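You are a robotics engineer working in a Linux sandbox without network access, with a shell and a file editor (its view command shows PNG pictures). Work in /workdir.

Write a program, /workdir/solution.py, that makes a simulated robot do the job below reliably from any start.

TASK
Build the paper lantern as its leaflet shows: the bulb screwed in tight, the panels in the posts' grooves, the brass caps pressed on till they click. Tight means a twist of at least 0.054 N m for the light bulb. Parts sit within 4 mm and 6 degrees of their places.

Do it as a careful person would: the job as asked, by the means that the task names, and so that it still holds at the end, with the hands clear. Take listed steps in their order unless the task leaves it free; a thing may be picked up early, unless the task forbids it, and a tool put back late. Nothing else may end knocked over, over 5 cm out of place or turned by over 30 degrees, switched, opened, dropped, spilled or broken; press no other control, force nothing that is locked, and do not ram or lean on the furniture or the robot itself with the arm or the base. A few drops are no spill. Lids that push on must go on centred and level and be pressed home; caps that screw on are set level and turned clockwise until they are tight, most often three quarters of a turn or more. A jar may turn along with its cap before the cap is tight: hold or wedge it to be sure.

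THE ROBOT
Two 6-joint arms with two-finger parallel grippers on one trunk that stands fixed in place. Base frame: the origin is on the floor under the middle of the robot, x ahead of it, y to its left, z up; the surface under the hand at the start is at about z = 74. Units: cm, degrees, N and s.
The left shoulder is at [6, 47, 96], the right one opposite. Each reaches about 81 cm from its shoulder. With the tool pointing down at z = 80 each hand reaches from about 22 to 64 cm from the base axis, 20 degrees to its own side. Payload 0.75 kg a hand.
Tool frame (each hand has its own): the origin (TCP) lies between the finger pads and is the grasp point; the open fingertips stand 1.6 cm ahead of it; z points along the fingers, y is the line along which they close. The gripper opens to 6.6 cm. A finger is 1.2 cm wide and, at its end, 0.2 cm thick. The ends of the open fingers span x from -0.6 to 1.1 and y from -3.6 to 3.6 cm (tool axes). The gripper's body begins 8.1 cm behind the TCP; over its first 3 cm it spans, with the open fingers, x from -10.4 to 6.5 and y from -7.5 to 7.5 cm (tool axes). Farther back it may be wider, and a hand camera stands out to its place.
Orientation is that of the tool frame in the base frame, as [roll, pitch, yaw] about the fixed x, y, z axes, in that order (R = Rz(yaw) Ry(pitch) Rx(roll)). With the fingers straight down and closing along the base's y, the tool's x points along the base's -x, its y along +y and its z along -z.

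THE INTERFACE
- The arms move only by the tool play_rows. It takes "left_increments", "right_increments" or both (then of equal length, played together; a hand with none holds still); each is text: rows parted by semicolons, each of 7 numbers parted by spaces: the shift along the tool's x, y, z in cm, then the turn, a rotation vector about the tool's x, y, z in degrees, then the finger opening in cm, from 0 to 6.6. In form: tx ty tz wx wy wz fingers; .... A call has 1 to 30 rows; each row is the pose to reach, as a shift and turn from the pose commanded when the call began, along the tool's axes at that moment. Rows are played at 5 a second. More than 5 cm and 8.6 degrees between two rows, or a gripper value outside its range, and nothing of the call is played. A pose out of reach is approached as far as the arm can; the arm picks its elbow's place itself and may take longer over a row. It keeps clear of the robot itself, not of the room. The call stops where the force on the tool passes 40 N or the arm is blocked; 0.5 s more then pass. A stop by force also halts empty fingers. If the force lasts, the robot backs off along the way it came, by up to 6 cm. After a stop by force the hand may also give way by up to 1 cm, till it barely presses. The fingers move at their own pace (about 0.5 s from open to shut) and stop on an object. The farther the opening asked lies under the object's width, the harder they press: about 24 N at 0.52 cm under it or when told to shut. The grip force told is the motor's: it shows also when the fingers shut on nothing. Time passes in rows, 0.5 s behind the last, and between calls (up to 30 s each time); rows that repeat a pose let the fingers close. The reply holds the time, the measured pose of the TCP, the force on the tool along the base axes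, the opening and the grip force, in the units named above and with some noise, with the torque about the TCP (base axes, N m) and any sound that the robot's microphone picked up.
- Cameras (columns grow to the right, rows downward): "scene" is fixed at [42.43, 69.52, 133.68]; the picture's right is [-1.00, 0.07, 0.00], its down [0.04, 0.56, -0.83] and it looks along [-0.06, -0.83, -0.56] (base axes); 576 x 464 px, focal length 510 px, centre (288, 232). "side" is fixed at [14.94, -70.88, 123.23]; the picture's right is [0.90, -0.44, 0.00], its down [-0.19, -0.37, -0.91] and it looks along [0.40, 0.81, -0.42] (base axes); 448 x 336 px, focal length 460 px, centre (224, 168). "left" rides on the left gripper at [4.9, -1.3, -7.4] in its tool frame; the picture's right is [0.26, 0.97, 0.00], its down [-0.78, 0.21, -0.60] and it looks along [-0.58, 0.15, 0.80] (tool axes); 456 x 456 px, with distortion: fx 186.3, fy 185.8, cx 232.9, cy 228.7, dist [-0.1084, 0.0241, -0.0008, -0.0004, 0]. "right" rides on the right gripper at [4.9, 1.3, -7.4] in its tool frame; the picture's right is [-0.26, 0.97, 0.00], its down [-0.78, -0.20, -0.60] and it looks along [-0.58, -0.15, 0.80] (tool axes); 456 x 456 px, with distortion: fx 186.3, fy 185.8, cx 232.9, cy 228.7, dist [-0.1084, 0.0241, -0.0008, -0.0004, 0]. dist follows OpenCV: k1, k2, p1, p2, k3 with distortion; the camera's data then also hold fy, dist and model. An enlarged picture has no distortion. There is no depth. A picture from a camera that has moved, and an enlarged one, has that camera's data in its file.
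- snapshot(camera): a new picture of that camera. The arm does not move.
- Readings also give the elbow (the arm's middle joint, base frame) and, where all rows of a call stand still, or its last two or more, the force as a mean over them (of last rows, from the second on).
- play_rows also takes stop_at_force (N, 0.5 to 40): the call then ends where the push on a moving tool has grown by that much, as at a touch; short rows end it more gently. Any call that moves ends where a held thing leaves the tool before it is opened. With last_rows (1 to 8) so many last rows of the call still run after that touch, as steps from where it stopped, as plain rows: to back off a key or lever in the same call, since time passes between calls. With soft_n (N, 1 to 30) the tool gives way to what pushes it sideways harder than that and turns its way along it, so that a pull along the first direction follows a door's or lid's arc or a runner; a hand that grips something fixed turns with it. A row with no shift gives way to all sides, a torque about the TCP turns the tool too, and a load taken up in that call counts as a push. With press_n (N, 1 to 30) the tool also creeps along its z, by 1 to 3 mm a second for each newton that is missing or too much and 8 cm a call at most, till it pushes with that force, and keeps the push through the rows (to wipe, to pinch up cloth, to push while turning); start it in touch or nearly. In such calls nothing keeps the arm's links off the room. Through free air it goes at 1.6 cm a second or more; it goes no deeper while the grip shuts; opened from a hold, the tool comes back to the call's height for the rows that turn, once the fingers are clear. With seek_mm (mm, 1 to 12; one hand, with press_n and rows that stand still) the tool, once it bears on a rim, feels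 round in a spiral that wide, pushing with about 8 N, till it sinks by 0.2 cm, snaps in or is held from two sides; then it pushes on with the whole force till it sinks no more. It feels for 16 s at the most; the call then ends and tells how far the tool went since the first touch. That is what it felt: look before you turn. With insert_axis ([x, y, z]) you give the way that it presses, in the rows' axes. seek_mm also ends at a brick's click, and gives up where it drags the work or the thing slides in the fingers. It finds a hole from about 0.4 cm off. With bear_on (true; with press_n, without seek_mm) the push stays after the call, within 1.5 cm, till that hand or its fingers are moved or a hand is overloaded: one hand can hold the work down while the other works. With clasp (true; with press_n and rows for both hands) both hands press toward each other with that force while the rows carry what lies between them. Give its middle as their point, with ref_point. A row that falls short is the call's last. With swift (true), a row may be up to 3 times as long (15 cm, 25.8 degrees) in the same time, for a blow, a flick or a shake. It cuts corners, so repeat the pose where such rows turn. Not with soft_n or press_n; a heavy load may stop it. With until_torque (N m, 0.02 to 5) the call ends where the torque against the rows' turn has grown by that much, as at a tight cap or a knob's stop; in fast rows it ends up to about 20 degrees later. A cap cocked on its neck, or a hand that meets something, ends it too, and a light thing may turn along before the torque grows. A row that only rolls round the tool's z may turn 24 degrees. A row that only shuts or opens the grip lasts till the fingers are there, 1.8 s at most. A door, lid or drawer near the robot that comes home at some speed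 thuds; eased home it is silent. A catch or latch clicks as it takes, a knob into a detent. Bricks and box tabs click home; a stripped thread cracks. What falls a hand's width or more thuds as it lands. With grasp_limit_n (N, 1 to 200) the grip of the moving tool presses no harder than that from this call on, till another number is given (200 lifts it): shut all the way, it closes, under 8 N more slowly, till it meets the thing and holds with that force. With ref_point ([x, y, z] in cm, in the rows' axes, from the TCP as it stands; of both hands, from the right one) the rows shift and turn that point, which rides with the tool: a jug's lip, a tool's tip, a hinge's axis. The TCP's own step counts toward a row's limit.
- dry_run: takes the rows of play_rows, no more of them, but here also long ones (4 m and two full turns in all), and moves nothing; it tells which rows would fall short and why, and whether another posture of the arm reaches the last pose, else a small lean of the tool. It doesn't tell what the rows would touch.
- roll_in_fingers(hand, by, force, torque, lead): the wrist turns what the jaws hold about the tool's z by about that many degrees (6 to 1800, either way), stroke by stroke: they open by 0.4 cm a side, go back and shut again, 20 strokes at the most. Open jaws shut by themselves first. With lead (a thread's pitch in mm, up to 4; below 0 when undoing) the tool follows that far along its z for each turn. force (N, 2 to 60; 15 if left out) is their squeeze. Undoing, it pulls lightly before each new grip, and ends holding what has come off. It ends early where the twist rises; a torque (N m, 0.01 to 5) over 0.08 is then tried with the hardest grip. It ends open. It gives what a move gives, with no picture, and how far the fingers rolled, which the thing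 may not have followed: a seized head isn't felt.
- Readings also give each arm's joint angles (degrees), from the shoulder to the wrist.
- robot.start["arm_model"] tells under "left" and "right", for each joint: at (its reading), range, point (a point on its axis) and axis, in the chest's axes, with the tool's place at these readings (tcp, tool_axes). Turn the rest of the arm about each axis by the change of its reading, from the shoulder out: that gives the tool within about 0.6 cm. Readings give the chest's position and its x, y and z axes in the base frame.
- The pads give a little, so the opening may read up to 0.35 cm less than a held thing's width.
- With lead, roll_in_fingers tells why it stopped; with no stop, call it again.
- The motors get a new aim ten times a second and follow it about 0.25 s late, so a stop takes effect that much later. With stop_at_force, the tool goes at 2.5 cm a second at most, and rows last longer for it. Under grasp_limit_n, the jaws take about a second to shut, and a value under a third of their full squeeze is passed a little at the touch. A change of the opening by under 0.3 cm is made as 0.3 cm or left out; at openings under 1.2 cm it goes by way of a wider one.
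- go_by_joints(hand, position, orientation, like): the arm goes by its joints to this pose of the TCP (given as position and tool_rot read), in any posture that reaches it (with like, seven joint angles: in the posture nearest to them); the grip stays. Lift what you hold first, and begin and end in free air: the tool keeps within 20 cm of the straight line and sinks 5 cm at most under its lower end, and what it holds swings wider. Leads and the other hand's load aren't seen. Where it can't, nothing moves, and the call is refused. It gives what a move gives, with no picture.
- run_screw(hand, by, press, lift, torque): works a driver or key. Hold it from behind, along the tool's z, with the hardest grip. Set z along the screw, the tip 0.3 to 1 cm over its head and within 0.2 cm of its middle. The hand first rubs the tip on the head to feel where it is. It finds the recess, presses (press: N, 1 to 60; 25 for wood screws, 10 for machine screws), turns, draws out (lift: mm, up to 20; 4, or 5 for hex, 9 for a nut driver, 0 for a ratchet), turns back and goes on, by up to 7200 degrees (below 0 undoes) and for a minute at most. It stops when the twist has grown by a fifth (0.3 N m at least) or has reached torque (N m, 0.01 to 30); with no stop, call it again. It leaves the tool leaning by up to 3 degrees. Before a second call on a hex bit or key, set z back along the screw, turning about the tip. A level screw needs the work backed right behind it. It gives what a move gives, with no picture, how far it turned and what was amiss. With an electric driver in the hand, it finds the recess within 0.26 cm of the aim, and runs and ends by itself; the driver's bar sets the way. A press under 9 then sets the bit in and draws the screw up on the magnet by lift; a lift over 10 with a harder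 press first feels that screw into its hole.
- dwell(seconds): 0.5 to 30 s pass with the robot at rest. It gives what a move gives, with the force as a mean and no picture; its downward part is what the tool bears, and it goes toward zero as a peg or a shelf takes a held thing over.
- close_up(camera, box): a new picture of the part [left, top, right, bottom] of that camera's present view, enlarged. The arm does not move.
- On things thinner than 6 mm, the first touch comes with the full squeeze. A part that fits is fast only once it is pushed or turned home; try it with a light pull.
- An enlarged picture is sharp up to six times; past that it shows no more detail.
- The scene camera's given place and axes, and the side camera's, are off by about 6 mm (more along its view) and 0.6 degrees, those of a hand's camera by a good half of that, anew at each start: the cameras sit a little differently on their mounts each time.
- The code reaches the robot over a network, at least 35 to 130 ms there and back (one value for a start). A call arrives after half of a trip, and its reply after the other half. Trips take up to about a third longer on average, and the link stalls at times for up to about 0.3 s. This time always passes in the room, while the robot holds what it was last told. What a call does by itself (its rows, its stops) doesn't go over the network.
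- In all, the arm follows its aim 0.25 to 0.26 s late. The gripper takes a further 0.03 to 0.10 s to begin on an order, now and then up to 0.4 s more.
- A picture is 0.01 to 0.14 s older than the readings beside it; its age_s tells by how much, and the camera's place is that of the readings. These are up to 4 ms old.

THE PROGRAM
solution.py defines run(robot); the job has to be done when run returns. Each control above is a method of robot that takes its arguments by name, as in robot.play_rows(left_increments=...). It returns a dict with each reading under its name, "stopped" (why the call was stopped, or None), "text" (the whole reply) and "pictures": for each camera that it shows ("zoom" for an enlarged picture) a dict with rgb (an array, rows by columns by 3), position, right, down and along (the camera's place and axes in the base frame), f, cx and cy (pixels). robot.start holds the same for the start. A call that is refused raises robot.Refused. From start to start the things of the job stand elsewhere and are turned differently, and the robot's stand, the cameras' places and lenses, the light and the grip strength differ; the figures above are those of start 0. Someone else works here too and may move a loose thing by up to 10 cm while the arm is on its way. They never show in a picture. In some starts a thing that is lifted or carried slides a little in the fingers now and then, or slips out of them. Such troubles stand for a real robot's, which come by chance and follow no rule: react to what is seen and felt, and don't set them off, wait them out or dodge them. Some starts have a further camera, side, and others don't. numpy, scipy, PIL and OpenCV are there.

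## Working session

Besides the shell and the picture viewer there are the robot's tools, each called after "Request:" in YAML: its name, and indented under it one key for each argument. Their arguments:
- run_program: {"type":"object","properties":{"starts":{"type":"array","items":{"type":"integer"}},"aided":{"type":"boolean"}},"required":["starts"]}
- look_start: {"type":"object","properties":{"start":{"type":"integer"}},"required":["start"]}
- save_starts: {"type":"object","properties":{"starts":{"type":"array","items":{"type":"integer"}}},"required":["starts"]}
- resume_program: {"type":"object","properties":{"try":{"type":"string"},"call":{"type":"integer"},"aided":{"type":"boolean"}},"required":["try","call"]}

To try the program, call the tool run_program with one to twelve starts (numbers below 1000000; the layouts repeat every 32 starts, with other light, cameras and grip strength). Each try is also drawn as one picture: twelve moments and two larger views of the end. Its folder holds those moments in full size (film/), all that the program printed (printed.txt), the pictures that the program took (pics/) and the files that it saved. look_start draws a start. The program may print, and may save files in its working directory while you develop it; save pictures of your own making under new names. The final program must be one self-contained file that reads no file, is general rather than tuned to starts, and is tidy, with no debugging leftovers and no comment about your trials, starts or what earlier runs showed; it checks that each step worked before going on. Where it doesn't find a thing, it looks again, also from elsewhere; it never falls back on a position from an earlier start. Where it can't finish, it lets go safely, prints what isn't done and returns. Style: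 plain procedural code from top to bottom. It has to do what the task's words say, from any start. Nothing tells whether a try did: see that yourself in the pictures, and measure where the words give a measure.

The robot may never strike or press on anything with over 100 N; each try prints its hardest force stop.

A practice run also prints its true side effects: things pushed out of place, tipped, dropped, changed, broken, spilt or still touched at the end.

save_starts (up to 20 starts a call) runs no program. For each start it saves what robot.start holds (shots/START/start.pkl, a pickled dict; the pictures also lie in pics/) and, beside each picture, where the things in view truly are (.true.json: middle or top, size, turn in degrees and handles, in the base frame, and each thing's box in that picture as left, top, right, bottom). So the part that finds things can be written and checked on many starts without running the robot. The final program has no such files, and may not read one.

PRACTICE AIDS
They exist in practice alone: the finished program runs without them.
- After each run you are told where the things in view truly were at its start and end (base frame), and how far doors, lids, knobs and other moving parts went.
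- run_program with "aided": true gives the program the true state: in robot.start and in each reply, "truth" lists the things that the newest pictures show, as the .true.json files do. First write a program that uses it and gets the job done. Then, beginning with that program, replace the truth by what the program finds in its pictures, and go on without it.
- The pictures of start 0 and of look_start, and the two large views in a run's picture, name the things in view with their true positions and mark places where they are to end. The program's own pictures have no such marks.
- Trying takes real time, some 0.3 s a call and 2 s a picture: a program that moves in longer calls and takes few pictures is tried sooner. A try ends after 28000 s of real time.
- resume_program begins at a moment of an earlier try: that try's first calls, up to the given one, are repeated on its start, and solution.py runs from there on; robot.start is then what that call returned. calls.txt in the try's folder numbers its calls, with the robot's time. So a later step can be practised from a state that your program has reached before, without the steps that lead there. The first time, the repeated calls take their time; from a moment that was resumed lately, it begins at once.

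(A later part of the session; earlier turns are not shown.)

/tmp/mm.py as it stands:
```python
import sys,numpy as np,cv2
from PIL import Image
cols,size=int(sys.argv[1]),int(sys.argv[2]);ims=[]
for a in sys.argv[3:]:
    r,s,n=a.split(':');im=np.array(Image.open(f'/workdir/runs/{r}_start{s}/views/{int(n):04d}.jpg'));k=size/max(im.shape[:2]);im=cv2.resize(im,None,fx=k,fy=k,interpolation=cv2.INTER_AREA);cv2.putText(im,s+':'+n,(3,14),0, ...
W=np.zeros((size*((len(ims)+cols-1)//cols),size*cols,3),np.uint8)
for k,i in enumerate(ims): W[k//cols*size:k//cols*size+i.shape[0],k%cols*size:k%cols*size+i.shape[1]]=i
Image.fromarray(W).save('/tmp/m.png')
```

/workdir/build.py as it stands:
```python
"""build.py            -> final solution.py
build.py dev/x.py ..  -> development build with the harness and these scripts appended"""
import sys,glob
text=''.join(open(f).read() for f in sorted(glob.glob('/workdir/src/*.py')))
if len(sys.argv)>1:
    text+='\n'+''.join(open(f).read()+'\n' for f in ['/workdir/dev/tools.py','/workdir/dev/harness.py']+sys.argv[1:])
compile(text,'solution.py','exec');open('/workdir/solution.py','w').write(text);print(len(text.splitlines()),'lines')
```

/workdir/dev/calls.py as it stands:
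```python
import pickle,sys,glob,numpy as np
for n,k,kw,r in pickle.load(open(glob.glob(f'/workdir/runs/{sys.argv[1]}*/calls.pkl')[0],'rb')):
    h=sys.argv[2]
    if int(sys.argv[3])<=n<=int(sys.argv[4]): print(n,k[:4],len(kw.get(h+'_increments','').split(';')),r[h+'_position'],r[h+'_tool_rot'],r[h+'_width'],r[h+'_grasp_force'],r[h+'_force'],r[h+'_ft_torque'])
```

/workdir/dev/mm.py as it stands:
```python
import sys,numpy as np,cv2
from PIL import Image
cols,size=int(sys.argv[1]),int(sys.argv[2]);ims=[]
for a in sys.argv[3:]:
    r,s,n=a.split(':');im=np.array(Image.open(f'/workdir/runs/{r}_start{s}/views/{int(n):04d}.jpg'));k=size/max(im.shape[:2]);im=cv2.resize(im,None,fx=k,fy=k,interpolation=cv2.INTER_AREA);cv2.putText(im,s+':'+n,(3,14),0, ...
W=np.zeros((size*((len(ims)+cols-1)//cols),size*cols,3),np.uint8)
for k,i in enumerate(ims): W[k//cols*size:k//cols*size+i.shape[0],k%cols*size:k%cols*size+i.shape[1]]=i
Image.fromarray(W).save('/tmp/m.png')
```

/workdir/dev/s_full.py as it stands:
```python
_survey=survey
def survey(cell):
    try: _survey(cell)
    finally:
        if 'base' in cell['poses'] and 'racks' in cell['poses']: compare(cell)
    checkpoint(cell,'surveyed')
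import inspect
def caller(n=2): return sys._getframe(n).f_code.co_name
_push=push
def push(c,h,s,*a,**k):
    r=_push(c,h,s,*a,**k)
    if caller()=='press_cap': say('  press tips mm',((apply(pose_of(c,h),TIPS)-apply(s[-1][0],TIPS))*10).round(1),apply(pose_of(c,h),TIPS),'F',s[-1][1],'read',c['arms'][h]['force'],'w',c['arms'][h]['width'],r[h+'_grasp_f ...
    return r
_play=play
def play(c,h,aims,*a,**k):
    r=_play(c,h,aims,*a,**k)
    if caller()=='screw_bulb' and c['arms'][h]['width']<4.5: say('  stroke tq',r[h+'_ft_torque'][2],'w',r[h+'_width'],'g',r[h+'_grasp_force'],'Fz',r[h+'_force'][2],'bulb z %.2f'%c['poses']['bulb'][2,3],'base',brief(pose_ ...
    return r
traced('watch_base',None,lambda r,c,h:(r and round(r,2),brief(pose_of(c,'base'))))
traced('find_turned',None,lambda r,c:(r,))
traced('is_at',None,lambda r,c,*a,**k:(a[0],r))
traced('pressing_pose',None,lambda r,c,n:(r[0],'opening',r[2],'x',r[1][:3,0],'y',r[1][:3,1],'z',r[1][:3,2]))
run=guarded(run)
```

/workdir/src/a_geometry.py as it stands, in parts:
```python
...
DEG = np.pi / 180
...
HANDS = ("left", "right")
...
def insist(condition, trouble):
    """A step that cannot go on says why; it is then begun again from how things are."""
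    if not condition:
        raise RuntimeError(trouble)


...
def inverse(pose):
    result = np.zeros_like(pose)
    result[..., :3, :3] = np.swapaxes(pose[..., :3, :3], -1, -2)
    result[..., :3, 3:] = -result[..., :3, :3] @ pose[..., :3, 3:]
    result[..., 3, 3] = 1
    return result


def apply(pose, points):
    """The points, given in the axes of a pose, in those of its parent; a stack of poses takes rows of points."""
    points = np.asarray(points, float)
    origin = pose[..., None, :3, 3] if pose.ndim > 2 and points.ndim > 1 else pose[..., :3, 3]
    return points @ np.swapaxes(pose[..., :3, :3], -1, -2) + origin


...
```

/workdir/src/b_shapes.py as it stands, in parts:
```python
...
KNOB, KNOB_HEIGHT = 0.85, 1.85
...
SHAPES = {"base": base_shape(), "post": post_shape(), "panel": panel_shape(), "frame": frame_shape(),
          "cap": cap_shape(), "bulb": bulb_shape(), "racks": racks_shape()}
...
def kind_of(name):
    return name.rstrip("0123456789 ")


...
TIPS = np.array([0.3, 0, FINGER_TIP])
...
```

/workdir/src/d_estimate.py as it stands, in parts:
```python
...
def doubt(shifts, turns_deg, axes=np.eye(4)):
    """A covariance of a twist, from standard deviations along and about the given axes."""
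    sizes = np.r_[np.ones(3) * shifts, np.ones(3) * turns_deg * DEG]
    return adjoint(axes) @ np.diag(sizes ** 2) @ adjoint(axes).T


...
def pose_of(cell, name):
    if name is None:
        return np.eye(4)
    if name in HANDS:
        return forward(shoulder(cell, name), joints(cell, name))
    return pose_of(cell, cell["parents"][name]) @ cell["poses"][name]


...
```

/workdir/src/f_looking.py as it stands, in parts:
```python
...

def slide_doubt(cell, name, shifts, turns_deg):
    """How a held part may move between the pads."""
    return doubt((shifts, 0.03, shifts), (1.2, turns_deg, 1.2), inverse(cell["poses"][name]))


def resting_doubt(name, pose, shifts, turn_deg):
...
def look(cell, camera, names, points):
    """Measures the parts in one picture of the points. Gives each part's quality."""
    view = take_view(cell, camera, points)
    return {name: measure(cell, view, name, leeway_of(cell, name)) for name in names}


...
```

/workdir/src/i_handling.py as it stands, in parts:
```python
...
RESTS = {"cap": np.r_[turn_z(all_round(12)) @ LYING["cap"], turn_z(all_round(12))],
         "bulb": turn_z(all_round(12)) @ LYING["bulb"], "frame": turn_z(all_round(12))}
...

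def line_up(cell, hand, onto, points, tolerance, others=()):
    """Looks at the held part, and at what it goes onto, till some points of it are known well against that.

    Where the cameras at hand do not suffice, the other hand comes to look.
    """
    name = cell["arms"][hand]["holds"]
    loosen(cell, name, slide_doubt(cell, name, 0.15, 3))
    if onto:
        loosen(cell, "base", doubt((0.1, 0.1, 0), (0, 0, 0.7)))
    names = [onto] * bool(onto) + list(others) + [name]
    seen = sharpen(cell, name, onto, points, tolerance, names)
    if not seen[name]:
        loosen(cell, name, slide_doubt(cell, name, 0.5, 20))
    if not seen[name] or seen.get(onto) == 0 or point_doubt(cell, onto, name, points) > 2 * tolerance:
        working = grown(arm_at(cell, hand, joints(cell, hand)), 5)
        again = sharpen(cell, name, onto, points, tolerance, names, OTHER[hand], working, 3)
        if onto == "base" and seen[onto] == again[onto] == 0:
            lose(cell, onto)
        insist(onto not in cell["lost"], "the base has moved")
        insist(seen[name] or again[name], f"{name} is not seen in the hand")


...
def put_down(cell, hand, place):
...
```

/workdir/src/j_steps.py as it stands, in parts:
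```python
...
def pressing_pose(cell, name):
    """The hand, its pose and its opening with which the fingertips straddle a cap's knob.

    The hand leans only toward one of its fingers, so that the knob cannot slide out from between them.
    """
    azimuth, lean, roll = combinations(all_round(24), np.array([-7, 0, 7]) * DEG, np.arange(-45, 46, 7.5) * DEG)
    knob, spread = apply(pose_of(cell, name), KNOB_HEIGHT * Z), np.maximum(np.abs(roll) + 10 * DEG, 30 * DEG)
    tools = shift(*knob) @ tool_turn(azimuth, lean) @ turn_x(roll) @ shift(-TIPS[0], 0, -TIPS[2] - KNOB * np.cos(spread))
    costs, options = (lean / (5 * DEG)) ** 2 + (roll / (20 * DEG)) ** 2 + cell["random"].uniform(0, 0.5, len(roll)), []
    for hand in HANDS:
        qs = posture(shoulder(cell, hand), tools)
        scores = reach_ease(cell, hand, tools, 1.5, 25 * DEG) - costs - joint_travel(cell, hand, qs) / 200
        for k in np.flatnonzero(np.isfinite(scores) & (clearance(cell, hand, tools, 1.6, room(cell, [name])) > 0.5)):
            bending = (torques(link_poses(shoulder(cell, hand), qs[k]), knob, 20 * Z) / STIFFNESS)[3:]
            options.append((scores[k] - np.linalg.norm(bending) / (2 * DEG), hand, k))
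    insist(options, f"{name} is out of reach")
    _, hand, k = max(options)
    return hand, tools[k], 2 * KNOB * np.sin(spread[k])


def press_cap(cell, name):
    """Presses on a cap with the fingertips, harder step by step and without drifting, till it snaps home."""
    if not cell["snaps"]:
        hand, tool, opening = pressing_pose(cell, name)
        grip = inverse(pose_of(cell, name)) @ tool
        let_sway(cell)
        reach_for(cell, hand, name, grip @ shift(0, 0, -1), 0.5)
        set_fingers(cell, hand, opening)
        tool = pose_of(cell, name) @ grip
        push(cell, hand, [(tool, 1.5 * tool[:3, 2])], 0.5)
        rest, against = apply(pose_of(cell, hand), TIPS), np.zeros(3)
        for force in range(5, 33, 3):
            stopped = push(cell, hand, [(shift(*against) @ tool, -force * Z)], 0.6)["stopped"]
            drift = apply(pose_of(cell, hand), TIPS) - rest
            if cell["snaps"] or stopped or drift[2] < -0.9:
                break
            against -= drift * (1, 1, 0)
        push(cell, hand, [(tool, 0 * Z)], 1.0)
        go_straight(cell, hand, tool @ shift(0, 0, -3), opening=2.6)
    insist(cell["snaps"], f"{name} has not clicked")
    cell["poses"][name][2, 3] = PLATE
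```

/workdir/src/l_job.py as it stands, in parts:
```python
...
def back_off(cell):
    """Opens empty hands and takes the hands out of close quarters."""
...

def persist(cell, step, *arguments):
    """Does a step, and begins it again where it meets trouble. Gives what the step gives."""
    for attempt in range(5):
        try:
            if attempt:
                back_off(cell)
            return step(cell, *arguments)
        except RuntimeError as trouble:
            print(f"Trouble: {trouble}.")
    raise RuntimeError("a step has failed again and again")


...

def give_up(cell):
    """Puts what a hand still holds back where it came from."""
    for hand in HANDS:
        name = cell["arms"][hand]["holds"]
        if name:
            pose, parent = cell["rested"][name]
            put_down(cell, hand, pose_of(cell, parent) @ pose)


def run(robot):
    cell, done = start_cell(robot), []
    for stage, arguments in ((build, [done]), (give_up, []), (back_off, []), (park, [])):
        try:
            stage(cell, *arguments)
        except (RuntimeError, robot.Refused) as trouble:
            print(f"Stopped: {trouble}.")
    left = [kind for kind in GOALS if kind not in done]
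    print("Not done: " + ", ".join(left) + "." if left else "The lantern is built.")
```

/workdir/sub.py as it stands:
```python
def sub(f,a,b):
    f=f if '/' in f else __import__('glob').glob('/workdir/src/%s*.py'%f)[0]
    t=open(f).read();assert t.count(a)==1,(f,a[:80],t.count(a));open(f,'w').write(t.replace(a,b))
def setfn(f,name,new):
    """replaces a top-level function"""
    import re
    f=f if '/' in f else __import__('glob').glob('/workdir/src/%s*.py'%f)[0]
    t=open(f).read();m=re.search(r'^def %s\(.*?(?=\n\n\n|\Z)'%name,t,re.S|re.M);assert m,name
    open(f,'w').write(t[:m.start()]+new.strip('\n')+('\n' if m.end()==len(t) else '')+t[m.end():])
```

```bash
cd /workdir && for s in 0 1 2 4; do ./lg 029_start$s | grep "COMPARE\|Trouble\|slide_base\|choose_site\|CHECKPOINT set_base\|CHECKPOINT screw\|lose\|in_grooves False" | cut -c1-220; done
```

```text
[75 168s] COMPARE layout 0 base 0.2/-0 bulb 0.6/-2 frame 0.2/0 post1 0.2/1 post2 0.3/2 post3 0.3/2 post4 0.3/1 panel1 0.3/0 panel2 0.3/0 panel3 0.3/0 panel4 0.4/-0 cap1 0.2/0 cap2 0.3/-1 cap3 0.4/-0 cap4 0.1/-6
[75 168s]   -> choose_site [45.66  5.22 74.02] yaw 0.0 tilt 0.0 cpu 60
[75 168s] slide_base [49.59  0.64 74.02] yaw 3.6 tilt 0.0 -> [45.66  5.22 74.02] yaw 0.0 tilt 0.0
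[88 210s]   -> slide_base [45.66  5.49 74.01] yaw 0.7 tilt 0.0
[88 210s] CHECKPOINT set_base 0
[159 355s] CHECKPOINT screw_bulb 1
[277 555s]   -> in_grooves False [[[0.93, -0.01], [10.72, -0.35]], [[0.21, 9.94], [-0.17, 0.15]]]
[281 562s]   -> in_grooves False [[[0.53, -0.01], [10.33, -0.02]], [[0.24, 10.59], [0.28, 0.79]]]
[292 586s]   -> in_grooves False [[[0.8, 0.0], [10.59, -0.46]], [[0.24, 10.03], [-0.17, 0.24]]]
[295 593s]   -> in_grooves False [[[0.44, 0.01], [10.24, 0.14]], [[-0.03, 10.59], [0.1, 0.79]]]
[76 168s] COMPARE layout 1 base 0.2/0 bulb 0.4/1 frame 0.3/0 post1 0.4/1 post2 0.4/2 post3 0.4/1 post4 0.4/1 panel1 0.4/0 panel2 0.3/0 panel3 0.3/0 panel4 0.3/0 cap1 0.3/2 cap2 0.4/1 cap3 0.4/1 cap4 0.4/0
[76 168s]   -> choose_site [ 45.2  -16.46  74.04] yaw 0.0 tilt 0.0 cpu 89
[94 237s] slide_base [ 53.87 -18.11  74.04] yaw 3.0 tilt 0.0 -> [ 45.2  -16.46  74.04] yaw -0.0 tilt 0.0
[112 262s]   -> slide_base [ 45.23 -16.67  74.03] yaw 0.9 tilt 0.1
[112 262s] CHECKPOINT set_base 0
[124 319s] lose bulb
[124 319s] !! Trouble: bulb is no longer in the hand.
[188 442s] CHECKPOINT screw_bulb 1
[467 955s] !! Trouble: cap 2 has moved.
[74 169s] COMPARE layout 2 base 0.5/0 bulb 0.6/-0 frame 0.6/-0 post1 0.6/1 post2 0.5/2 post3 0.5/0 post4 0.5/1 panel1 0.5/-0 panel2 0.4/-0 panel3 0.4/-0 panel4 0.4/-0 cap1 0.6/1 cap2 0.7/0 cap3 0.4/0 cap4 0.7/-3
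[74 169s]   -> choose_site [45.    6.36 74.05] yaw 0.0 tilt 0.0 cpu 61
[74 169s] slide_base [49.22  3.58 74.05] yaw 53.1 tilt 0.0 -> [45.    6.36 74.05] yaw 90.0 tilt 0.0
[92 222s]   -> slide_base [44.92  6.65 74.04] yaw 89.2 tilt 0.0
[92 222s] CHECKPOINT set_base 0
[186 385s] CHECKPOINT screw_bulb 1
[452 864s] !! Trouble: cap 2 has not clicked.
[462 876s] !! Trouble: cap 2 has not clicked.
[471 887s] !! Trouble: cap 2 has not clicked.
[481 899s] !! Trouble: cap 2 has not clicked.
[491 911s] !! Trouble: cap 2 has not clicked.
[79 178s] COMPARE layout 4 base 0.2/0 bulb 0.8/4 frame 0.3/0 post1 0.4/2 post2 0.4/2 post3 0.4/3 post4 0.4/1 panel1 0.9/-3 panel2 0.4/0 panel3 0.4/0 panel4 0.4/0 cap1 0.5/-0 cap2 0.3/0 cap3 0.4/1 cap4 0.4/1
[79 178s]   -> choose_site [45.23  5.28 74.07] yaw 0.0 tilt 0.0 cpu 60
[79 178s] slide_base [47.51  3.96 74.07] yaw 78.4 tilt 0.0 -> [45.23  5.28 74.07] yaw 90.0 tilt 0.0
[100 215s]   -> slide_base [44.99  5.1  74.06] yaw 89.5 tilt 0.0
[100 215s] CHECKPOINT set_base 0
[209 432s] CHECKPOINT screw_bulb 1
[406 805s]   -> in_grooves False [[[9.44, -1.19], [-0.36, -1.01]], [[-0.55, 0.74], [-0.98, 10.51]]]
[410 814s]   -> in_grooves False [[[10.08, -1.04], [0.29, -0.94]], [[-0.47, 0.86], [-0.64, 10.65]]]
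[480 941s] !! Trouble: cap 2 has not clicked.
[491 955s] !! Trouble: cap 2 has not clicked.
[504 971s] !! Trouble: cap 2 has not clicked.
[517 987s] !! Trouble: cap 2 has not clicked.
[530 1004s] !! Trouble: cap 2 has not clicked.
```

```bash
cd /workdir && python3 dev/calls.py 029_start1 right 116 126; python3 dev/mm.py 2 500 029:1:119 029:1:130; ./lg 029_start1 see | sed -n '/pick_up right bulb lean -1/,/put_down/p' | cut -c1-170; cat src/g_finding.py
```

```text
116 play 3 [32.62, -33.79, 75.61] [-179.8, 0.2, -108.5] 3.63 0.0 [-1.8, -1.4, 2.1] [-0.09, 0.16, -0.02]
117 play 3 [32.64, -33.77, 75.6] [-179.8, 0.2, -108.5] 2.02 10.1 [-1.3, -0.8, 4.4] [-0.09, 0.12, 0.0]
118 play 6 [32.55, -33.81, 80.05] [180.0, 0.0, -108.5] 2.02 9.9 [-0.7, 1.9, -6.7] [0.08, -0.2, 0.02]
123 play 27 [39.83, -36.67, 81.94] [179.3, 0.0, 159.3] 0.0 2.0 [2.7, 0.5, 0.4] [-0.05, 0.17, 0.0]
124 go_b 1 [39.83, -36.67, 81.94] [179.4, 0.0, 159.2] 0.0 1.9 [0.6, -0.6, -1.3] [0.02, -0.03, -0.07]
[112 262s] pick_up right bulb lean -1 az -134 at [-0.45  0.    0.77] [ 32.54 -33.55  74.83] yaw -108.3 tilt 79.3
[114 287s]    see 114 right bulb q0.64 n220 s10  [-0.21  0.09 -0.2 ] [0.1 0.3 0.3]
[119 294s]    see 119 scene bulb q0.62 n123 s4  [-0.22 -0.07  0.37] [-0.7 -0.6 -0. ]
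[119 294s]   -> line_up None sd 0.189 mm [ 322.7 -338.4  795.6] deg [ 72.1  53.  -88.8]
[119 294s]   -> pick_up width 2.02
[119 294s] put_down right [ 42.55 -39.07  74.8 ] yaw 120.0 tilt 79.0


# ---------------------------------------------------------------- finding the parts: by colour, then by edges

KIT = ["base", "bulb", "frame"] + [f"{kind} {k}" for kind in ("post", "panel", "cap") for k in (1, 2, 3, 4)]
DARK, ORANGE, BRASS, PALE, WHITE = range(5)
LEAST_MERIT = {"racks": 0.72, "base": 0.8, "frame": 0.8, "bulb": 0.8, "post": 0.8, "cap": 0.92}
LOOKALIKES = {"racks": ["racks"], "base": ["frame"], "frame": ["base"], "bulb": ["base", "panel"], "cap": ["cap"],
              "post": ["post", "panel"]}
LYING = {"cap": shift(-1.35, 0, 0.85) @ turn_y(90 * DEG), "bulb": shift(-3.6, 0, 0.8) @ turn_y(79 * DEG)}


def grid_points(xs, ys, zs):
    return np.stack(combinations(xs, ys, zs), 1).astype(float)


def rim_points(x, y, z):
    points = grid_points(np.linspace(-x, x, 5), np.linspace(-y, y, 5), [z])
    return points[(np.abs(points[:, 0]) == x) | (np.abs(points[:, 1]) == y)]


def all_round(count, period=2 * np.pi):
    return np.arange(count) * period / count


def colour_pattern(kind):
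    """How a part may rest on the table, and probes (points, colour, weight) that tell it by its colours.

    The very first point is one that must show its colour.
    """
    if kind == "base":
        return turn_z(all_round(9, np.pi / 2)), [
            (grid_points([0, -0.8, 0.8], [0, -0.8, 0.8], [4]), PALE, 0.4), (rim_points(6.4, 6.4, 1.6), DARK, 0.7),
            (rim_points(8.8, 8.8, 1.2), DARK, -0.4)]
    if kind == "frame":
        return turn_z(all_round(18, np.pi)), [
            (grid_points([0, -2.5, 2.5], [0], [4]), DARK, 0.3), (rim_points(5.9, 5.9, 0.6), DARK, 0.8),
            (rim_points(7.8, 7.8, 0.5), DARK, -0.4), (grid_points([-2, 2], [-2.4, 0, 2.4], [0]), DARK, -0.25)]
    if kind == "racks":
        slots = [12, 16, 20, 24]
        return turn_z(np.arange(-6, 7, 2) * DEG), [
            (grid_points([0], [2.6, -2.6, 7.8, -7.8], [12, 3, 6, 9, 15, 16.8]), ORANGE, 0.7),
            (grid_points([0], [2.6, -2.6, 7.8, -7.8], [0.5, 18.6]), ORANGE, -0.1),
            (grid_points([-2.4, 0, 2.4], [-10.4, -5.2, 0, 5.2, 10.4], [6, 14]), ORANGE, -0.3),
            (np.r_[grid_points(slots, [2.2, 4.5, 6.8], [13.5]), grid_points(slots, [-0.1, 9.1], [4, 8, 12])], ORANGE, 0.6),
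            (grid_points([10, 18, 26], [-1.8, 10.8], [6, 15]), ORANGE, -0.2)]
    if kind == "post":
        return np.r_[turn_z(all_round(60)) @ shift(-8, 0, 0.8) @ turn_y(90 * DEG), turn_z(all_round(6, np.pi / 2))], [
            (grid_points([0], [0], [8, 0.5, 3, 5.5, 10.5, 13, 15, 16.8]), ORANGE, 1.1),
            (np.r_[grid_points([0], [-2, 2], [1, 5, 10, 15]), grid_points([0], [0], [-1.5])], ORANGE, -0.6)]
    if kind == "bulb":
        return turn_z(all_round(24)) @ LYING[kind], [
            (np.r_[grid_points([0], [0], [3.6, 2.3, 6.6]), grid_points([0], [-1.1, 1.1], [3.6, 5.6])], WHITE, 1.0),
            (np.r_[grid_points([0], [-2.7, 2.7], [2, 5.5]), grid_points([0], [0], [-1, 8.8])], WHITE, -0.6),
            (grid_points([0], [-1.3, 1.3], [0.4]), WHITE, -0.2)]
    return np.r_[turn_z(all_round(24)) @ LYING[kind], [np.eye(4)]], [
        (np.r_[grid_points([0], [0], [1.35, 0.4, 2.3]), grid_points([0], [-0.55, 0.55], [0.25, 1, 1.85])], BRASS, 1.1),
        (np.r_[grid_points([0], [-1.5, 1.5], [0.3, 1.3, 2.3]), grid_points([0], [0], [-0.9, 3.5])], BRASS, -0.6)]


def colour_layers(rgb):
    """Redness, yellowness and brightness, which shade changes little."""
    logs = np.log(cv2.GaussianBlur(rgb, (0, 0), 0.7).astype(np.float32) + 10)
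    return np.array([logs[..., 0] - logs[..., 1], logs[..., 1] - logs[..., 2], logs.mean(2)])


def colour_maps(view):
    """For each colour of the kit, how much each pixel has it. They are judged against the wood of the table."""
    layers = colour_layers(view["rgb"])
    wood = (np.abs(layers[0] - 0.15) < 0.09) & (np.abs(layers[1] - 0.25) < 0.11) & (layers[2] > 4)
    table = np.median(layers[:, wood], axis=1) if wood.mean() > 0.03 else np.array([0.15, 0.25, 4.8])
    red, yellow, bright = layers - table[:, None, None]

    def over(value, softness):
        return np.clip(0.5 + value / softness, 0, 1)

    pale = over(-0.045 - red, 0.05) * over(-0.04 - yellow, 0.07)
    return np.array([
        over(1.1 * red - yellow - 0.1, 0.06) * over(red + 0.125, 0.04) * over(0.07 - yellow, 0.1) * over(0.3 - bright, 0.4),
        over(red - 0.11, 0.07) * over(1.5 * red + 0.08 - yellow, 0.1) * over(yellow, 0.1),
        over(yellow - 1.5 * red - 0.15, 0.12) * over(yellow - 0.14, 0.1),
        pale * over(bright + 0.45, 0.3), pale * over(bright - 0.12, 0.25)])


def covered(cell, view, bodies):
    """Which pixels of an enlarged picture show one of the bodies."""
    pixels = grid_points(np.arange(1, view["size"][0], 3), np.arange(1, view["size"][1], 3), [1])
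    ends = np.c_[(pixels[:, :2] - view["centre"]) / view["focal"], pixels[:, 2]] * 300
    hit = np.zeros(len(ends), bool)
    for body, boxes in bodies:
        camera = inverse(body) @ pose_of(cell, view["camera"])
        hit |= blocked(apply(camera, ends), camera[:3, 3], boxes)
    coarse = hit.reshape(len(range(1, view["size"][0], 3)), -1).T.astype(np.uint8)
    return cv2.resize(coarse, view["size"].tolist(), interpolation=cv2.INTER_NEAREST) > 0


def unexplained_colours(cell, view, kind):
    """The picture's colour maps without the known things that look like a kind of part."""
    known = [(pose_of(cell, name), shape_of(name)["boxes"]) for name in parts(cell, *LOOKALIKES[kind])
             if name not in cell["lost"]]
    known = grown(known, 0.45) + grown(cell["scenery"][:2], 1.5) * (kind != "cap")
    return colour_maps(view) * ~covered(cell, view, known + [(pose, boxes[:1]) for pose, boxes in cell["scenery"][2:]] * (kind == "cap"))


def colour_at(cell, view, colour_map, points):
    """How much of a colour the picture shows at points of the room; nothing where they lie outside it."""
    seen = apply(inverse(pose_of(cell, view["camera"])), points)
    pixels = np.clip(to_pixels(view, seen) + 0.5, 0, view["size"] - 1).astype(int)
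    return colour_map[pixels[..., 1], pixels[..., 0]] * inside_picture(view, seen, 0)


def colour_score(cell, view, maps, probes, poses):
    return sum(weight * colour_at(cell, view, maps[colour], apply(poses, points)).mean(-1)
               for points, colour, weight in probes)


def colour_guesses(cell, view, maps, kind, places):
    """Poses of a part at the places on the table, with how well each suits the picture's colours; best first."""
    rests, probes = colour_pattern(kind)
    middles = np.unique(apply(rests, probes[0][0][0]).round(), axis=0)
    places = places[colour_at(cell, view, maps[probes[0][1]], places[:, None] + middles).max(1) > 0.3]
    scores = np.array([colour_score(cell, view, maps, probes, shift(*places.T) @ rest) for rest in rests])
    rest, place = np.unravel_index(np.argsort(-scores.ravel())[:6000], scores.shape)
    return shift(*places[place].T) @ rests[rest], scores[rest, place], places[place]


def enter_part(cell, camera, name, pose):
    """Enters a part about where a camera shows it."""
    if name == "base" and name in cell["poses"]:
        pose = max(pose @ turn_z(all_round(4)), key=lambda turned: turned[:3, 0] @ cell["poses"][name][:3, 0])
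    corners = corners_of_shape(shape_of(name), pose)
    axes, error = inverse(pose) @ shift(*corners.mean(0)), min(0.3 + 0.05 * np.ptp(corners, axis=0).max(), 1.2)
    set_frame(cell, name, pose, doubt((8, 8, 0.02), (0.1, 0.1, 40), axes) + doubt(0.03, 2) * (kind_of(name) in LYING))
    rows = relation(cell, camera, name)[1]
    near = doubt((error, error, 50), (200, 200, 2 if name == "racks" else 9), axes)
    absorb(cell, rows, rows @ cell["doubt"] @ rows.T + PICTURE_DOUBT, np.linalg.inv(near))
    if kind_of(name) == "post":
        cell["unread"][name] = np.zeros(2)


def fill_racks(cell):
    for name, place in SLOTS.items():
        loose = doubt((0.15, 0.08, 0.03), (2, 0.15, 0.7)) if "panel" in name else doubt((0.08, 0.08, 0.03), (0.5, 0.5, 2))
        set_frame(cell, name, place, loose, "racks")
    cell["unread"] = {post: np.zeros(2) for post in parts(cell, "post")}


def examine(cell, camera, name, guess, spot):
    """Takes a close picture of a guess, and enters the part if both its edges and its colours are there."""
    kind, corners = kind_of(name), corners_of_shape(shape_of(name), guess)
    view = take_view(cell, camera, round_about(np.r_[corners, corners + 15 * Z * (name == "racks")], 1.8))
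    maps, probes = unexplained_colours(cell, view, kind), colour_pattern(kind)[1]
    steps = np.arange(-2, 2.1, 0.2) * (1.7 if name == "racks" else 1)
    places = grid_points(spot[0] + steps, spot[1] + steps, [TABLE])
    poses, scores, _ = colour_guesses(cell, view, maps, kind, places)
    poses, best, best_merit = poses[scores > max(0.3, scores.max(initial=0) - 0.4)], None, LEAST_MERIT[kind]
    for _ in range(12):
        if len(poses) == 0:
            break
        trial = copy_of(cell)
        enter_part(trial, camera, name, poses[0])
        quality = measure(trial, view, name, least_count=36) or 0
        merit = quality + 0.5 * colour_score(trial, view, maps, probes, pose_of(trial, name))
        middle = corners_of(trial, name).mean(0)[None] * (1, 1, 0) + TABLE * Z
        if quality and merit > best_merit and free_places(trial, middle, 0.3, [name, *cell["lost"]], False)[0]:
            best, best_merit = trial, merit
        poses = poses[np.trace(poses[:, :3, :3] @ poses[0, :3, :3].T, axis1=1, axis2=2) < 1 + 2 * np.cos(20 * DEG)]
    if best and name == "racks":
        set_frame(cell, name, best["poses"][name], doubt((0.3, 0.3, 0.03), (0.1, 0.1, 1)))
    elif best:
        cell.update(best)
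    return best is not None


def free_places(cell, places, radius, without, scenery=True):
    """Which places on the table have no known thing within a radius."""
    poses, halves = box_list(GROUND[1:] + cell["scenery"] * scenery + loose_bodies(cell, without))
    local = ((places[:, None, None] + 1.2 * Z - poses[:, None, :3, 3]) @ poses[:, :3, :3])[:, :, 0]
    return np.linalg.norm(np.maximum(np.abs(local) - halves, 0), axis=2).min(1) > radius


def search_view(cell, camera, missing, places):
    """Looks for the missing parts in one camera's picture of these places. Gives those that are still missing."""
    view = take_view(cell, camera, places)
    missing = list(missing)
    for kind in dict.fromkeys(kind_of(name) for name in missing):
        poses, scores, spots = colour_guesses(cell, view, unexplained_colours(cell, view, kind), kind,
                                              places[free_places(cell, places, 0.5, missing)])
        left, misses = scores > 0.42, 0
        while left.any() and misses < 3 and kind in map(kind_of, missing):
            best, name = np.argmax(left), next(name for name in missing if kind_of(name) == kind)
            if examine(cell, camera, name, poses[best], spots[best]):
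                missing.remove(name)
            else:
                misses += 1
            left &= np.linalg.norm(spots - spots[best], axis=1) > (2.4 if kind == "cap" else 5)
    return missing


def in_sight(cell, camera, points, name=None):
    """Which points, of the room or within a part, a camera sees, and not from too far."""
    pose = pose_of(cell, camera)
    seen = apply(inverse(pose), points)
    lens = cell["lenses"][camera]
    sighted = inside_picture(lens, seen, 20) & (np.linalg.norm(seen, axis=1) < lens["focal"][0] / 3.6)
    for body, boxes in screens(cell, camera, name):
        sighted &= ~blocked(apply(inverse(body), points), apply(inverse(body), pose[:3, 3]), boxes)
    return sighted


def bench(cell):
    """The places on the table where a part of the kit may be."""
    if "racks" in cell["poses"]:
        return apply(pose_of(cell, "racks"), grid_points(np.arange(-9, 34, 0.5), np.arange(-46, 28, 0.5), [0]))
    return grid_points(np.arange(23, 72, 0.5), np.arange(-62, 48, 0.5), [TABLE])


def fixed_cameras(cell):
    return [camera for camera in cell["lenses"] if camera.split()[0] not in HANDS]


def free_hands(cell):
    return [hand for hand in HANDS if not cell["arms"][hand]["holds"]]


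def nearest_free_hand(cell, name):
    middle = pose_of(cell, name)[:3, 3]
    return min(free_hands(cell), key=lambda hand: np.linalg.norm(pose_of(cell, hand)[:3, 3] - middle))


def find_parts(cell, missing, near=None, rounds=10):
    """Searches the table, or its part near a point, for parts. Gives those that were not found."""
    places = bench(cell)
    places = places if near is None else places[np.linalg.norm(places - near, axis=1) < 16]
    samples = cell["random"].permutation(places)[::20]
    samples = samples[free_places(cell, samples, 1, missing)] + Z
    unseen = np.ones(len(samples))
    cameras = fixed_cameras(cell) + [hand + " camera" for hand in HANDS if near is not None]
    for turn in range((len(cameras) + rounds) * (len(samples) > 0)):
        if not missing:
            break
        if turn < len(cameras):
            camera = cameras[turn]
        else:
            target = samples[cell["random"].choice(len(samples), p=unseen / unseen.sum())]
            options = [(hand, q) for hand in free_hands(cell) for q in viewpoints(cell, hand, target, (28, 48), 4, count=20)]
            if not options:
                continue
            hand, q = max(options, key=lambda option: unseen @ in_sight(
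                imagine_at(cell, *option), option[0] + " camera", samples))
            if not go_look(cell, hand, q):
                continue
            camera = hand + " camera"
        sighted = in_sight(cell, camera, samples)
        if sighted.any():
            unseen[sighted] *= 0.15 if turn >= len(cameras) else 0.5
            missing = search_view(cell, camera, missing, places[cKDTree(samples[sighted]).query(places)[0] < 5])
    return missing


def locate_racks(cell):
    """Looks at the row of posts from its side, which tells best where the racks are, and enters what stands in them."""
    rack = pose_of(cell, "racks")
    fronts = apply(rack, grid_points([-1.5], [-10, -5, 0, 5, 10], [3, 10, 19]))

    def worth(option):
        trial, camera = imagine_at(cell, *option), option[0] + " camera"
        sight = unit(fronts.mean(0) - pose_of(trial, camera)[:3, 3])
        return in_sight(trial, camera, fronts).mean() + 0.5 * sight @ rack[:3, 0] - joint_travel(cell, *option) / 600

    options = [(hand, q) for hand in HANDS for q in viewpoints(cell, hand, fronts.mean(0), (26, 42), 4.5)]
    hand, q = max(options, key=worth, default=(None, None))
    insist(hand and go_look(cell, hand, q), "no free way")
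    trial = dict(copy_of(cell), scenery=[])
    for name in ["racks", *SLOTS]:
        del trial["poses"][name]
    insist(examine(trial, hand + " camera", "racks", rack, rack[:3, 3]), "the racks are not seen")
    fill_racks(trial)
    set_scenery(trial)
    shown = round_about(np.concatenate([corners_of(trial, name) for name in SLOTS]), 1)
    seen = look(trial, hand + " camera", list(SLOTS), shown)
    insist(sum((seen[post] or 0) > 0.55 for post in parts(trial, "post")) >= 3, "the posts are not seen")
    cell.update(trial)
    for camera in fixed_cameras(cell):
        look(cell, camera, list(SLOTS), shown)


def is_at(cell, name, pose, parent):
    """Looks whether a lost part is at this pose on a parent, and enters it there if so."""
    lost = {key: cell[key][name] for key in ("poses", "parents", "lost")}
    set_frame(cell, name, pose, doubt(0.15, 2), parent)
    points = shape_of(name)["boxes"][0]
    for helper in (None, nearest_free_hand(cell, name)):
        if (sharpen(cell, name, parent, points, 0.05, [name], helper, rounds=2)[name] or 0) > 0.6:
            return True
        set_frame(cell, name, pose, doubt(0.15, 2), parent)
    for key, value in lost.items():
        cell[key][name] = value
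    return False


def find_turned(cell):
    """Looks whether the base is still about where it was, but turned, and enters it so if it is."""
    inner = apply(pose_of(cell, "base"), rim_points(6, 6, BASE_TOP + 0.2))
    for camera in sorted(cell["lenses"], key=lambda camera: -in_sight(cell, camera, inner, "base").mean())[:2]:
        view, trials = take_view(cell, camera, round_about(corners_of(cell, "base"), 3.5)), []
        for angle in np.arange(-45, 31, 15) * DEG:
            trial = copy_of(cell)
            turn_frame(trial, "base", angle)
            loosen(trial, "base", doubt((0.4, 0.4, 0.02), (0.1, 0.1, 6)))
            trials.append((measure(trial, view, "base", least_count=220) or 0, trial))
        quality, trial = max(trials, key=lambda option: option[0])
        if quality > 0.52:
            cell.update(trial)
            cell["lost"].pop("base", None)
            return True
    return False


def locate_lost(cell):
    """Seeks each lost part where it last rested, near where it was lost, and then anywhere."""
    for name, spot in list(cell["lost"].items()):
        if not (find_turned(cell) if name == "base" else name in cell["rested"] and is_at(cell, name, *cell["rested"][name])):
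            insist(kind_of(name) in LOOKALIKES and not (find_parts(cell, [name], spot, 5) and find_parts(cell, [name])),
                   f"{name} is not found")
        if name in cell["unread"]:
            read_grooves(cell)


def check_places(cell, names):
    """Looks with the fixed cameras whether parts are still where they were, and seeks those that are not."""
    for name in names:
        points, quality = round_about(corners_of(cell, name), 1.5), None
        inner = (corners_of(cell, name) + corners_of(cell, name).mean(0)) / 2
        for camera in fixed_cameras(cell):
            if not quality and in_sight(cell, camera, inner, name).mean() > 0.7:
                quality = look(cell, camera, [name], points)[name]
        if quality == 0:
            lose(cell, name)
    locate_lost(cell)


def set_scenery(cell):
    """Keeps the arms off what is no part of the job: the leaflets behind the kit and the other kits beside it."""
    if "racks" not in cell["poses"]:
        cell["scenery"], cell["ceiling"] = [], [(np.eye(4), np.array([((22, -90, 70), (90, 90, 93)),
                                                                       ((66, -90, 70), (90, 90, 108))], float))]
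        return
    rack = pose_of(cell, "racks")
    leaning = np.array([((0, -50, 0), (12, 70, 34))], float)
    cell["scenery"] = [(rack @ shift(33.7, 0, 0) @ turn_y(28 * DEG), leaning),
                       (rack @ shift(28, -120, 0) @ turn_y(28 * DEG), leaning),
                       (rack, np.array([((-1, -110, 0), (20, -43.2, 8.6)), ((-2, -110, 0), (20.7, -42.7, 1.7)),
                                        ((-9, -110, 0), (-1, -53, 5)), ((-1.8, -36.6, 0), (2.7, -32.5, 2)),
                                        ((2.5, 15.2, 0), (26, 38, 5.5)), ((-9, 32, 0), (34, 90, 12))], float))]
    cell["ceiling"] = []


# ---------------------------------------------------------------- which way the posts' grooves face
# Of two opposite sides of a post, just one is grooved. So each side that is seen tells about one axis.

def sides_in_view(cell, view, name):
    """For each side of a post, rows of three pixels: on its middle line and on the strips beside a groove there."""
    pose, _, _, hiding = sighting(cell, view["camera"], name)
    sides = []
    for turn in turn_z(all_round(4)):
        side = pose @ turn
        points = edge_samples(view, GROOVE_LINE, side, [(turn.T @ body, boxes) for body, boxes in grown(hiding, 0.4)])[0]
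        eye = inverse(side)[:3, 3]
        width = 0.6 * np.cos(heading(eye)) * view["focal"][0] / np.linalg.norm(eye - 9 * Z)
        points = points[np.full(len(points), width > 4 and abs(heading(eye)) < 55 * DEG)]
        sides.append(to_pixels(view, apply(side, points[:, None] + np.outer((0, -0.55, 0.55), Y))))
    return sides


def note_grooves(cell, view, name):
    """Adds a picture's evidence on a post's grooves; with enough of it, turns the post's axes to face them."""
    signs, red = cell["unread"][name].copy(), np.log(cv2.GaussianBlur(view["rgb"], (0, 0), 0.7)[..., 0] + 10.0)
    for k, pixels in enumerate(sides_in_view(cell, view, name)):
        if len(pixels):
            columns, rows = np.clip(pixels + 0.5, 0, view["size"] - 1).astype(int).T
            darker = np.median((red[rows[1:], columns[1:]] - red[rows[0], columns[0]]).min(0))
            signs[k % 2] += np.clip((darker - 0.22) / 0.18, -1, 1) * min(len(pixels) / 25, 1) * (1 if k < 2 else -1)
    cell["unread"][name] = signs
    if np.abs(signs).min() > 0.7:
        turn_frame(cell, name, heading(np.sign(signs)) - np.pi / 4)
        del cell["unread"][name]


def read_grooves(cell):
    for _ in range(8):
        posts = list(cell["unread"])
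        if not posts:
            return
        shown = round_about(np.concatenate([corners_of(cell, post) for post in posts]), 0.5)
        options = [(hand, q) for hand in free_hands(cell) for q in viewpoints(cell, hand, shown.mean(0), (16, 36), 3, count=25)]
        worth = []
        for hand, q in options:
            trial = imagine_at(cell, hand, q)
            view = imagine_view(trial, hand + " camera", shown)
            news = [min(len(pixels) / 30, 1) for post in posts for k, pixels in enumerate(sides_in_view(trial, view, post))
                    if abs(cell["unread"][post][k % 2]) <= 0.7]
            worth.append(sum(news) - joint_travel(cell, hand, q) / 200)
        hand, q = options[np.argmax(worth)] if options else (None, None)
        if hand and go_look(cell, hand, q):
            view = take_view(cell, hand + " camera", shown)
            for post in [post for post in posts if measure(cell, view, post, leeway_of(cell, post))]:
                note_grooves(cell, view, post)
    insist(not cell["unread"], "the grooves of the posts are not seen")
```

View /tmp/m.png

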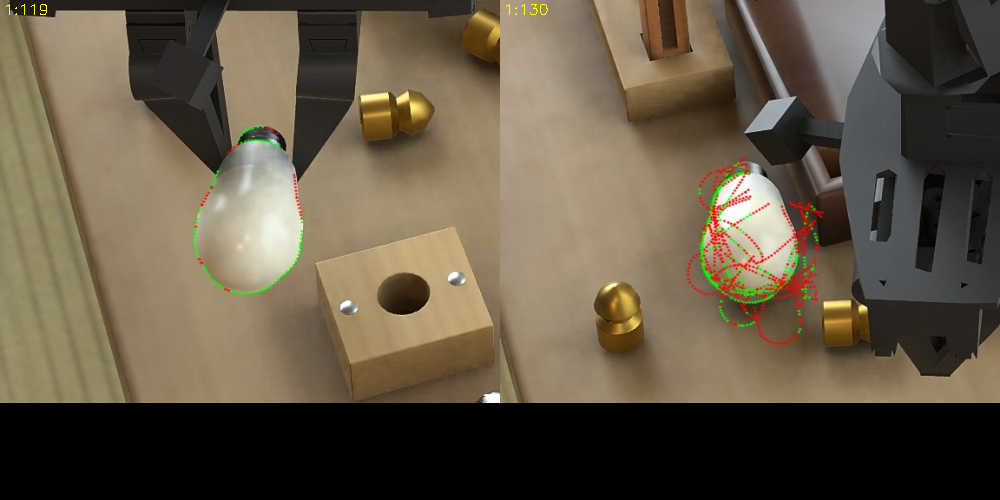

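```bash
cd /workdir && cat > /tmp/ed13.py <<'EOF'
from sub import *
sub('j_','''    knob, spread = apply(pose_of(cell, name), KNOB_HEIGHT * Z), np.maximum(np.abs(roll) + 10 * DEG, 30 * DEG)
''','''    knob = apply(pose_of(cell, name), KNOB_HEIGHT * Z)
    spread = np.maximum(np.abs(roll), 22 * DEG) + cell["random"].uniform(0, 7 * DEG)
''')
sub('j_','''        rest, against = apply(pose_of(cell, hand), TIPS), np.zeros(3)
''','''        rest, against = apply(tool, TIPS), np.zeros(3)
''')
sub('j_','''            against -= drift * (1, 1, 0)
''','''            against = np.clip(against - drift * (0.7, 0.7, 0), -1, 1)
''')
setfn('f_','slide_doubt','''def slide_doubt(cell, name, shifts, turns_deg):
    """How a held part may move between the pads. One that is held by its ends may also tilt."""
    tilt = 1.2 + 6 * (abs(cell["poses"][name][1, 2]) > 0.7)
    return doubt((shifts, 0.03, shifts), (tilt, turns_deg, tilt), inverse(cell["poses"][name]))
''')
sub('i_','''def line_up(cell, hand, onto, points, tolerance, others=()):
    """Looks at the held part, and at what it goes onto, till some points of it are known well against that.

    Where the cameras at hand do not suffice, the other hand comes to look.
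    """''','''def line_up(cell, hand, onto, points, tolerance, others=()):
    """Looks at the held part, and at what it goes onto, till some points of it are known well against that.

    Where the cameras at hand do not suffice, the other hand comes to look. A part that may lie anywhere on
    the table can be put down unseen.
    """''')
sub('i_','''        insist(seen[name] or again[name], f"{name} is not seen in the hand")
''','''        insist(seen[name] or again[name] or (not onto and kind_of(name) in RESTS), f"{name} is not seen in the hand")
''')
sub('l_','''def persist(cell, step, *arguments):
    """Does a step, and begins it again where it meets trouble. Gives what the step gives."""
    for attempt in range(5):
        try:
            if attempt:
                back_off(cell)
''','''def put_back(cell, kinds):
    """Puts a part of these kinds that a hand holds back where it came from."""
    for hand in HANDS:
        name = cell["arms"][hand]["holds"]
        if name and kind_of(name) in kinds:
            pose, parent = cell["rested"][name]
            put_down(cell, hand, pose_of(cell, parent) @ pose)


def persist(cell, step, *arguments):
    """Does a step, and begins it again where it meets trouble. Gives what the step gives."""
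    for attempt in range(7):
        try:
            if attempt:
                back_off(cell)
            if attempt in (2, 4):
                put_back(cell, RESTS)
''')
s=open('/workdir/src/l_job.py').read()
a=s.index('def give_up');b=s.index('def run(')
s=s[:a]+s[b:]
s=s.replace('(give_up, [])','(put_back, [SHAPES])')
open('/workdir/src/l_job.py','w').write(s)
EOF
PYTHONPATH=/workdir python3 /tmp/ed13.py && python3 build.py dev/s_full.py
```

```text
2829 lines
```

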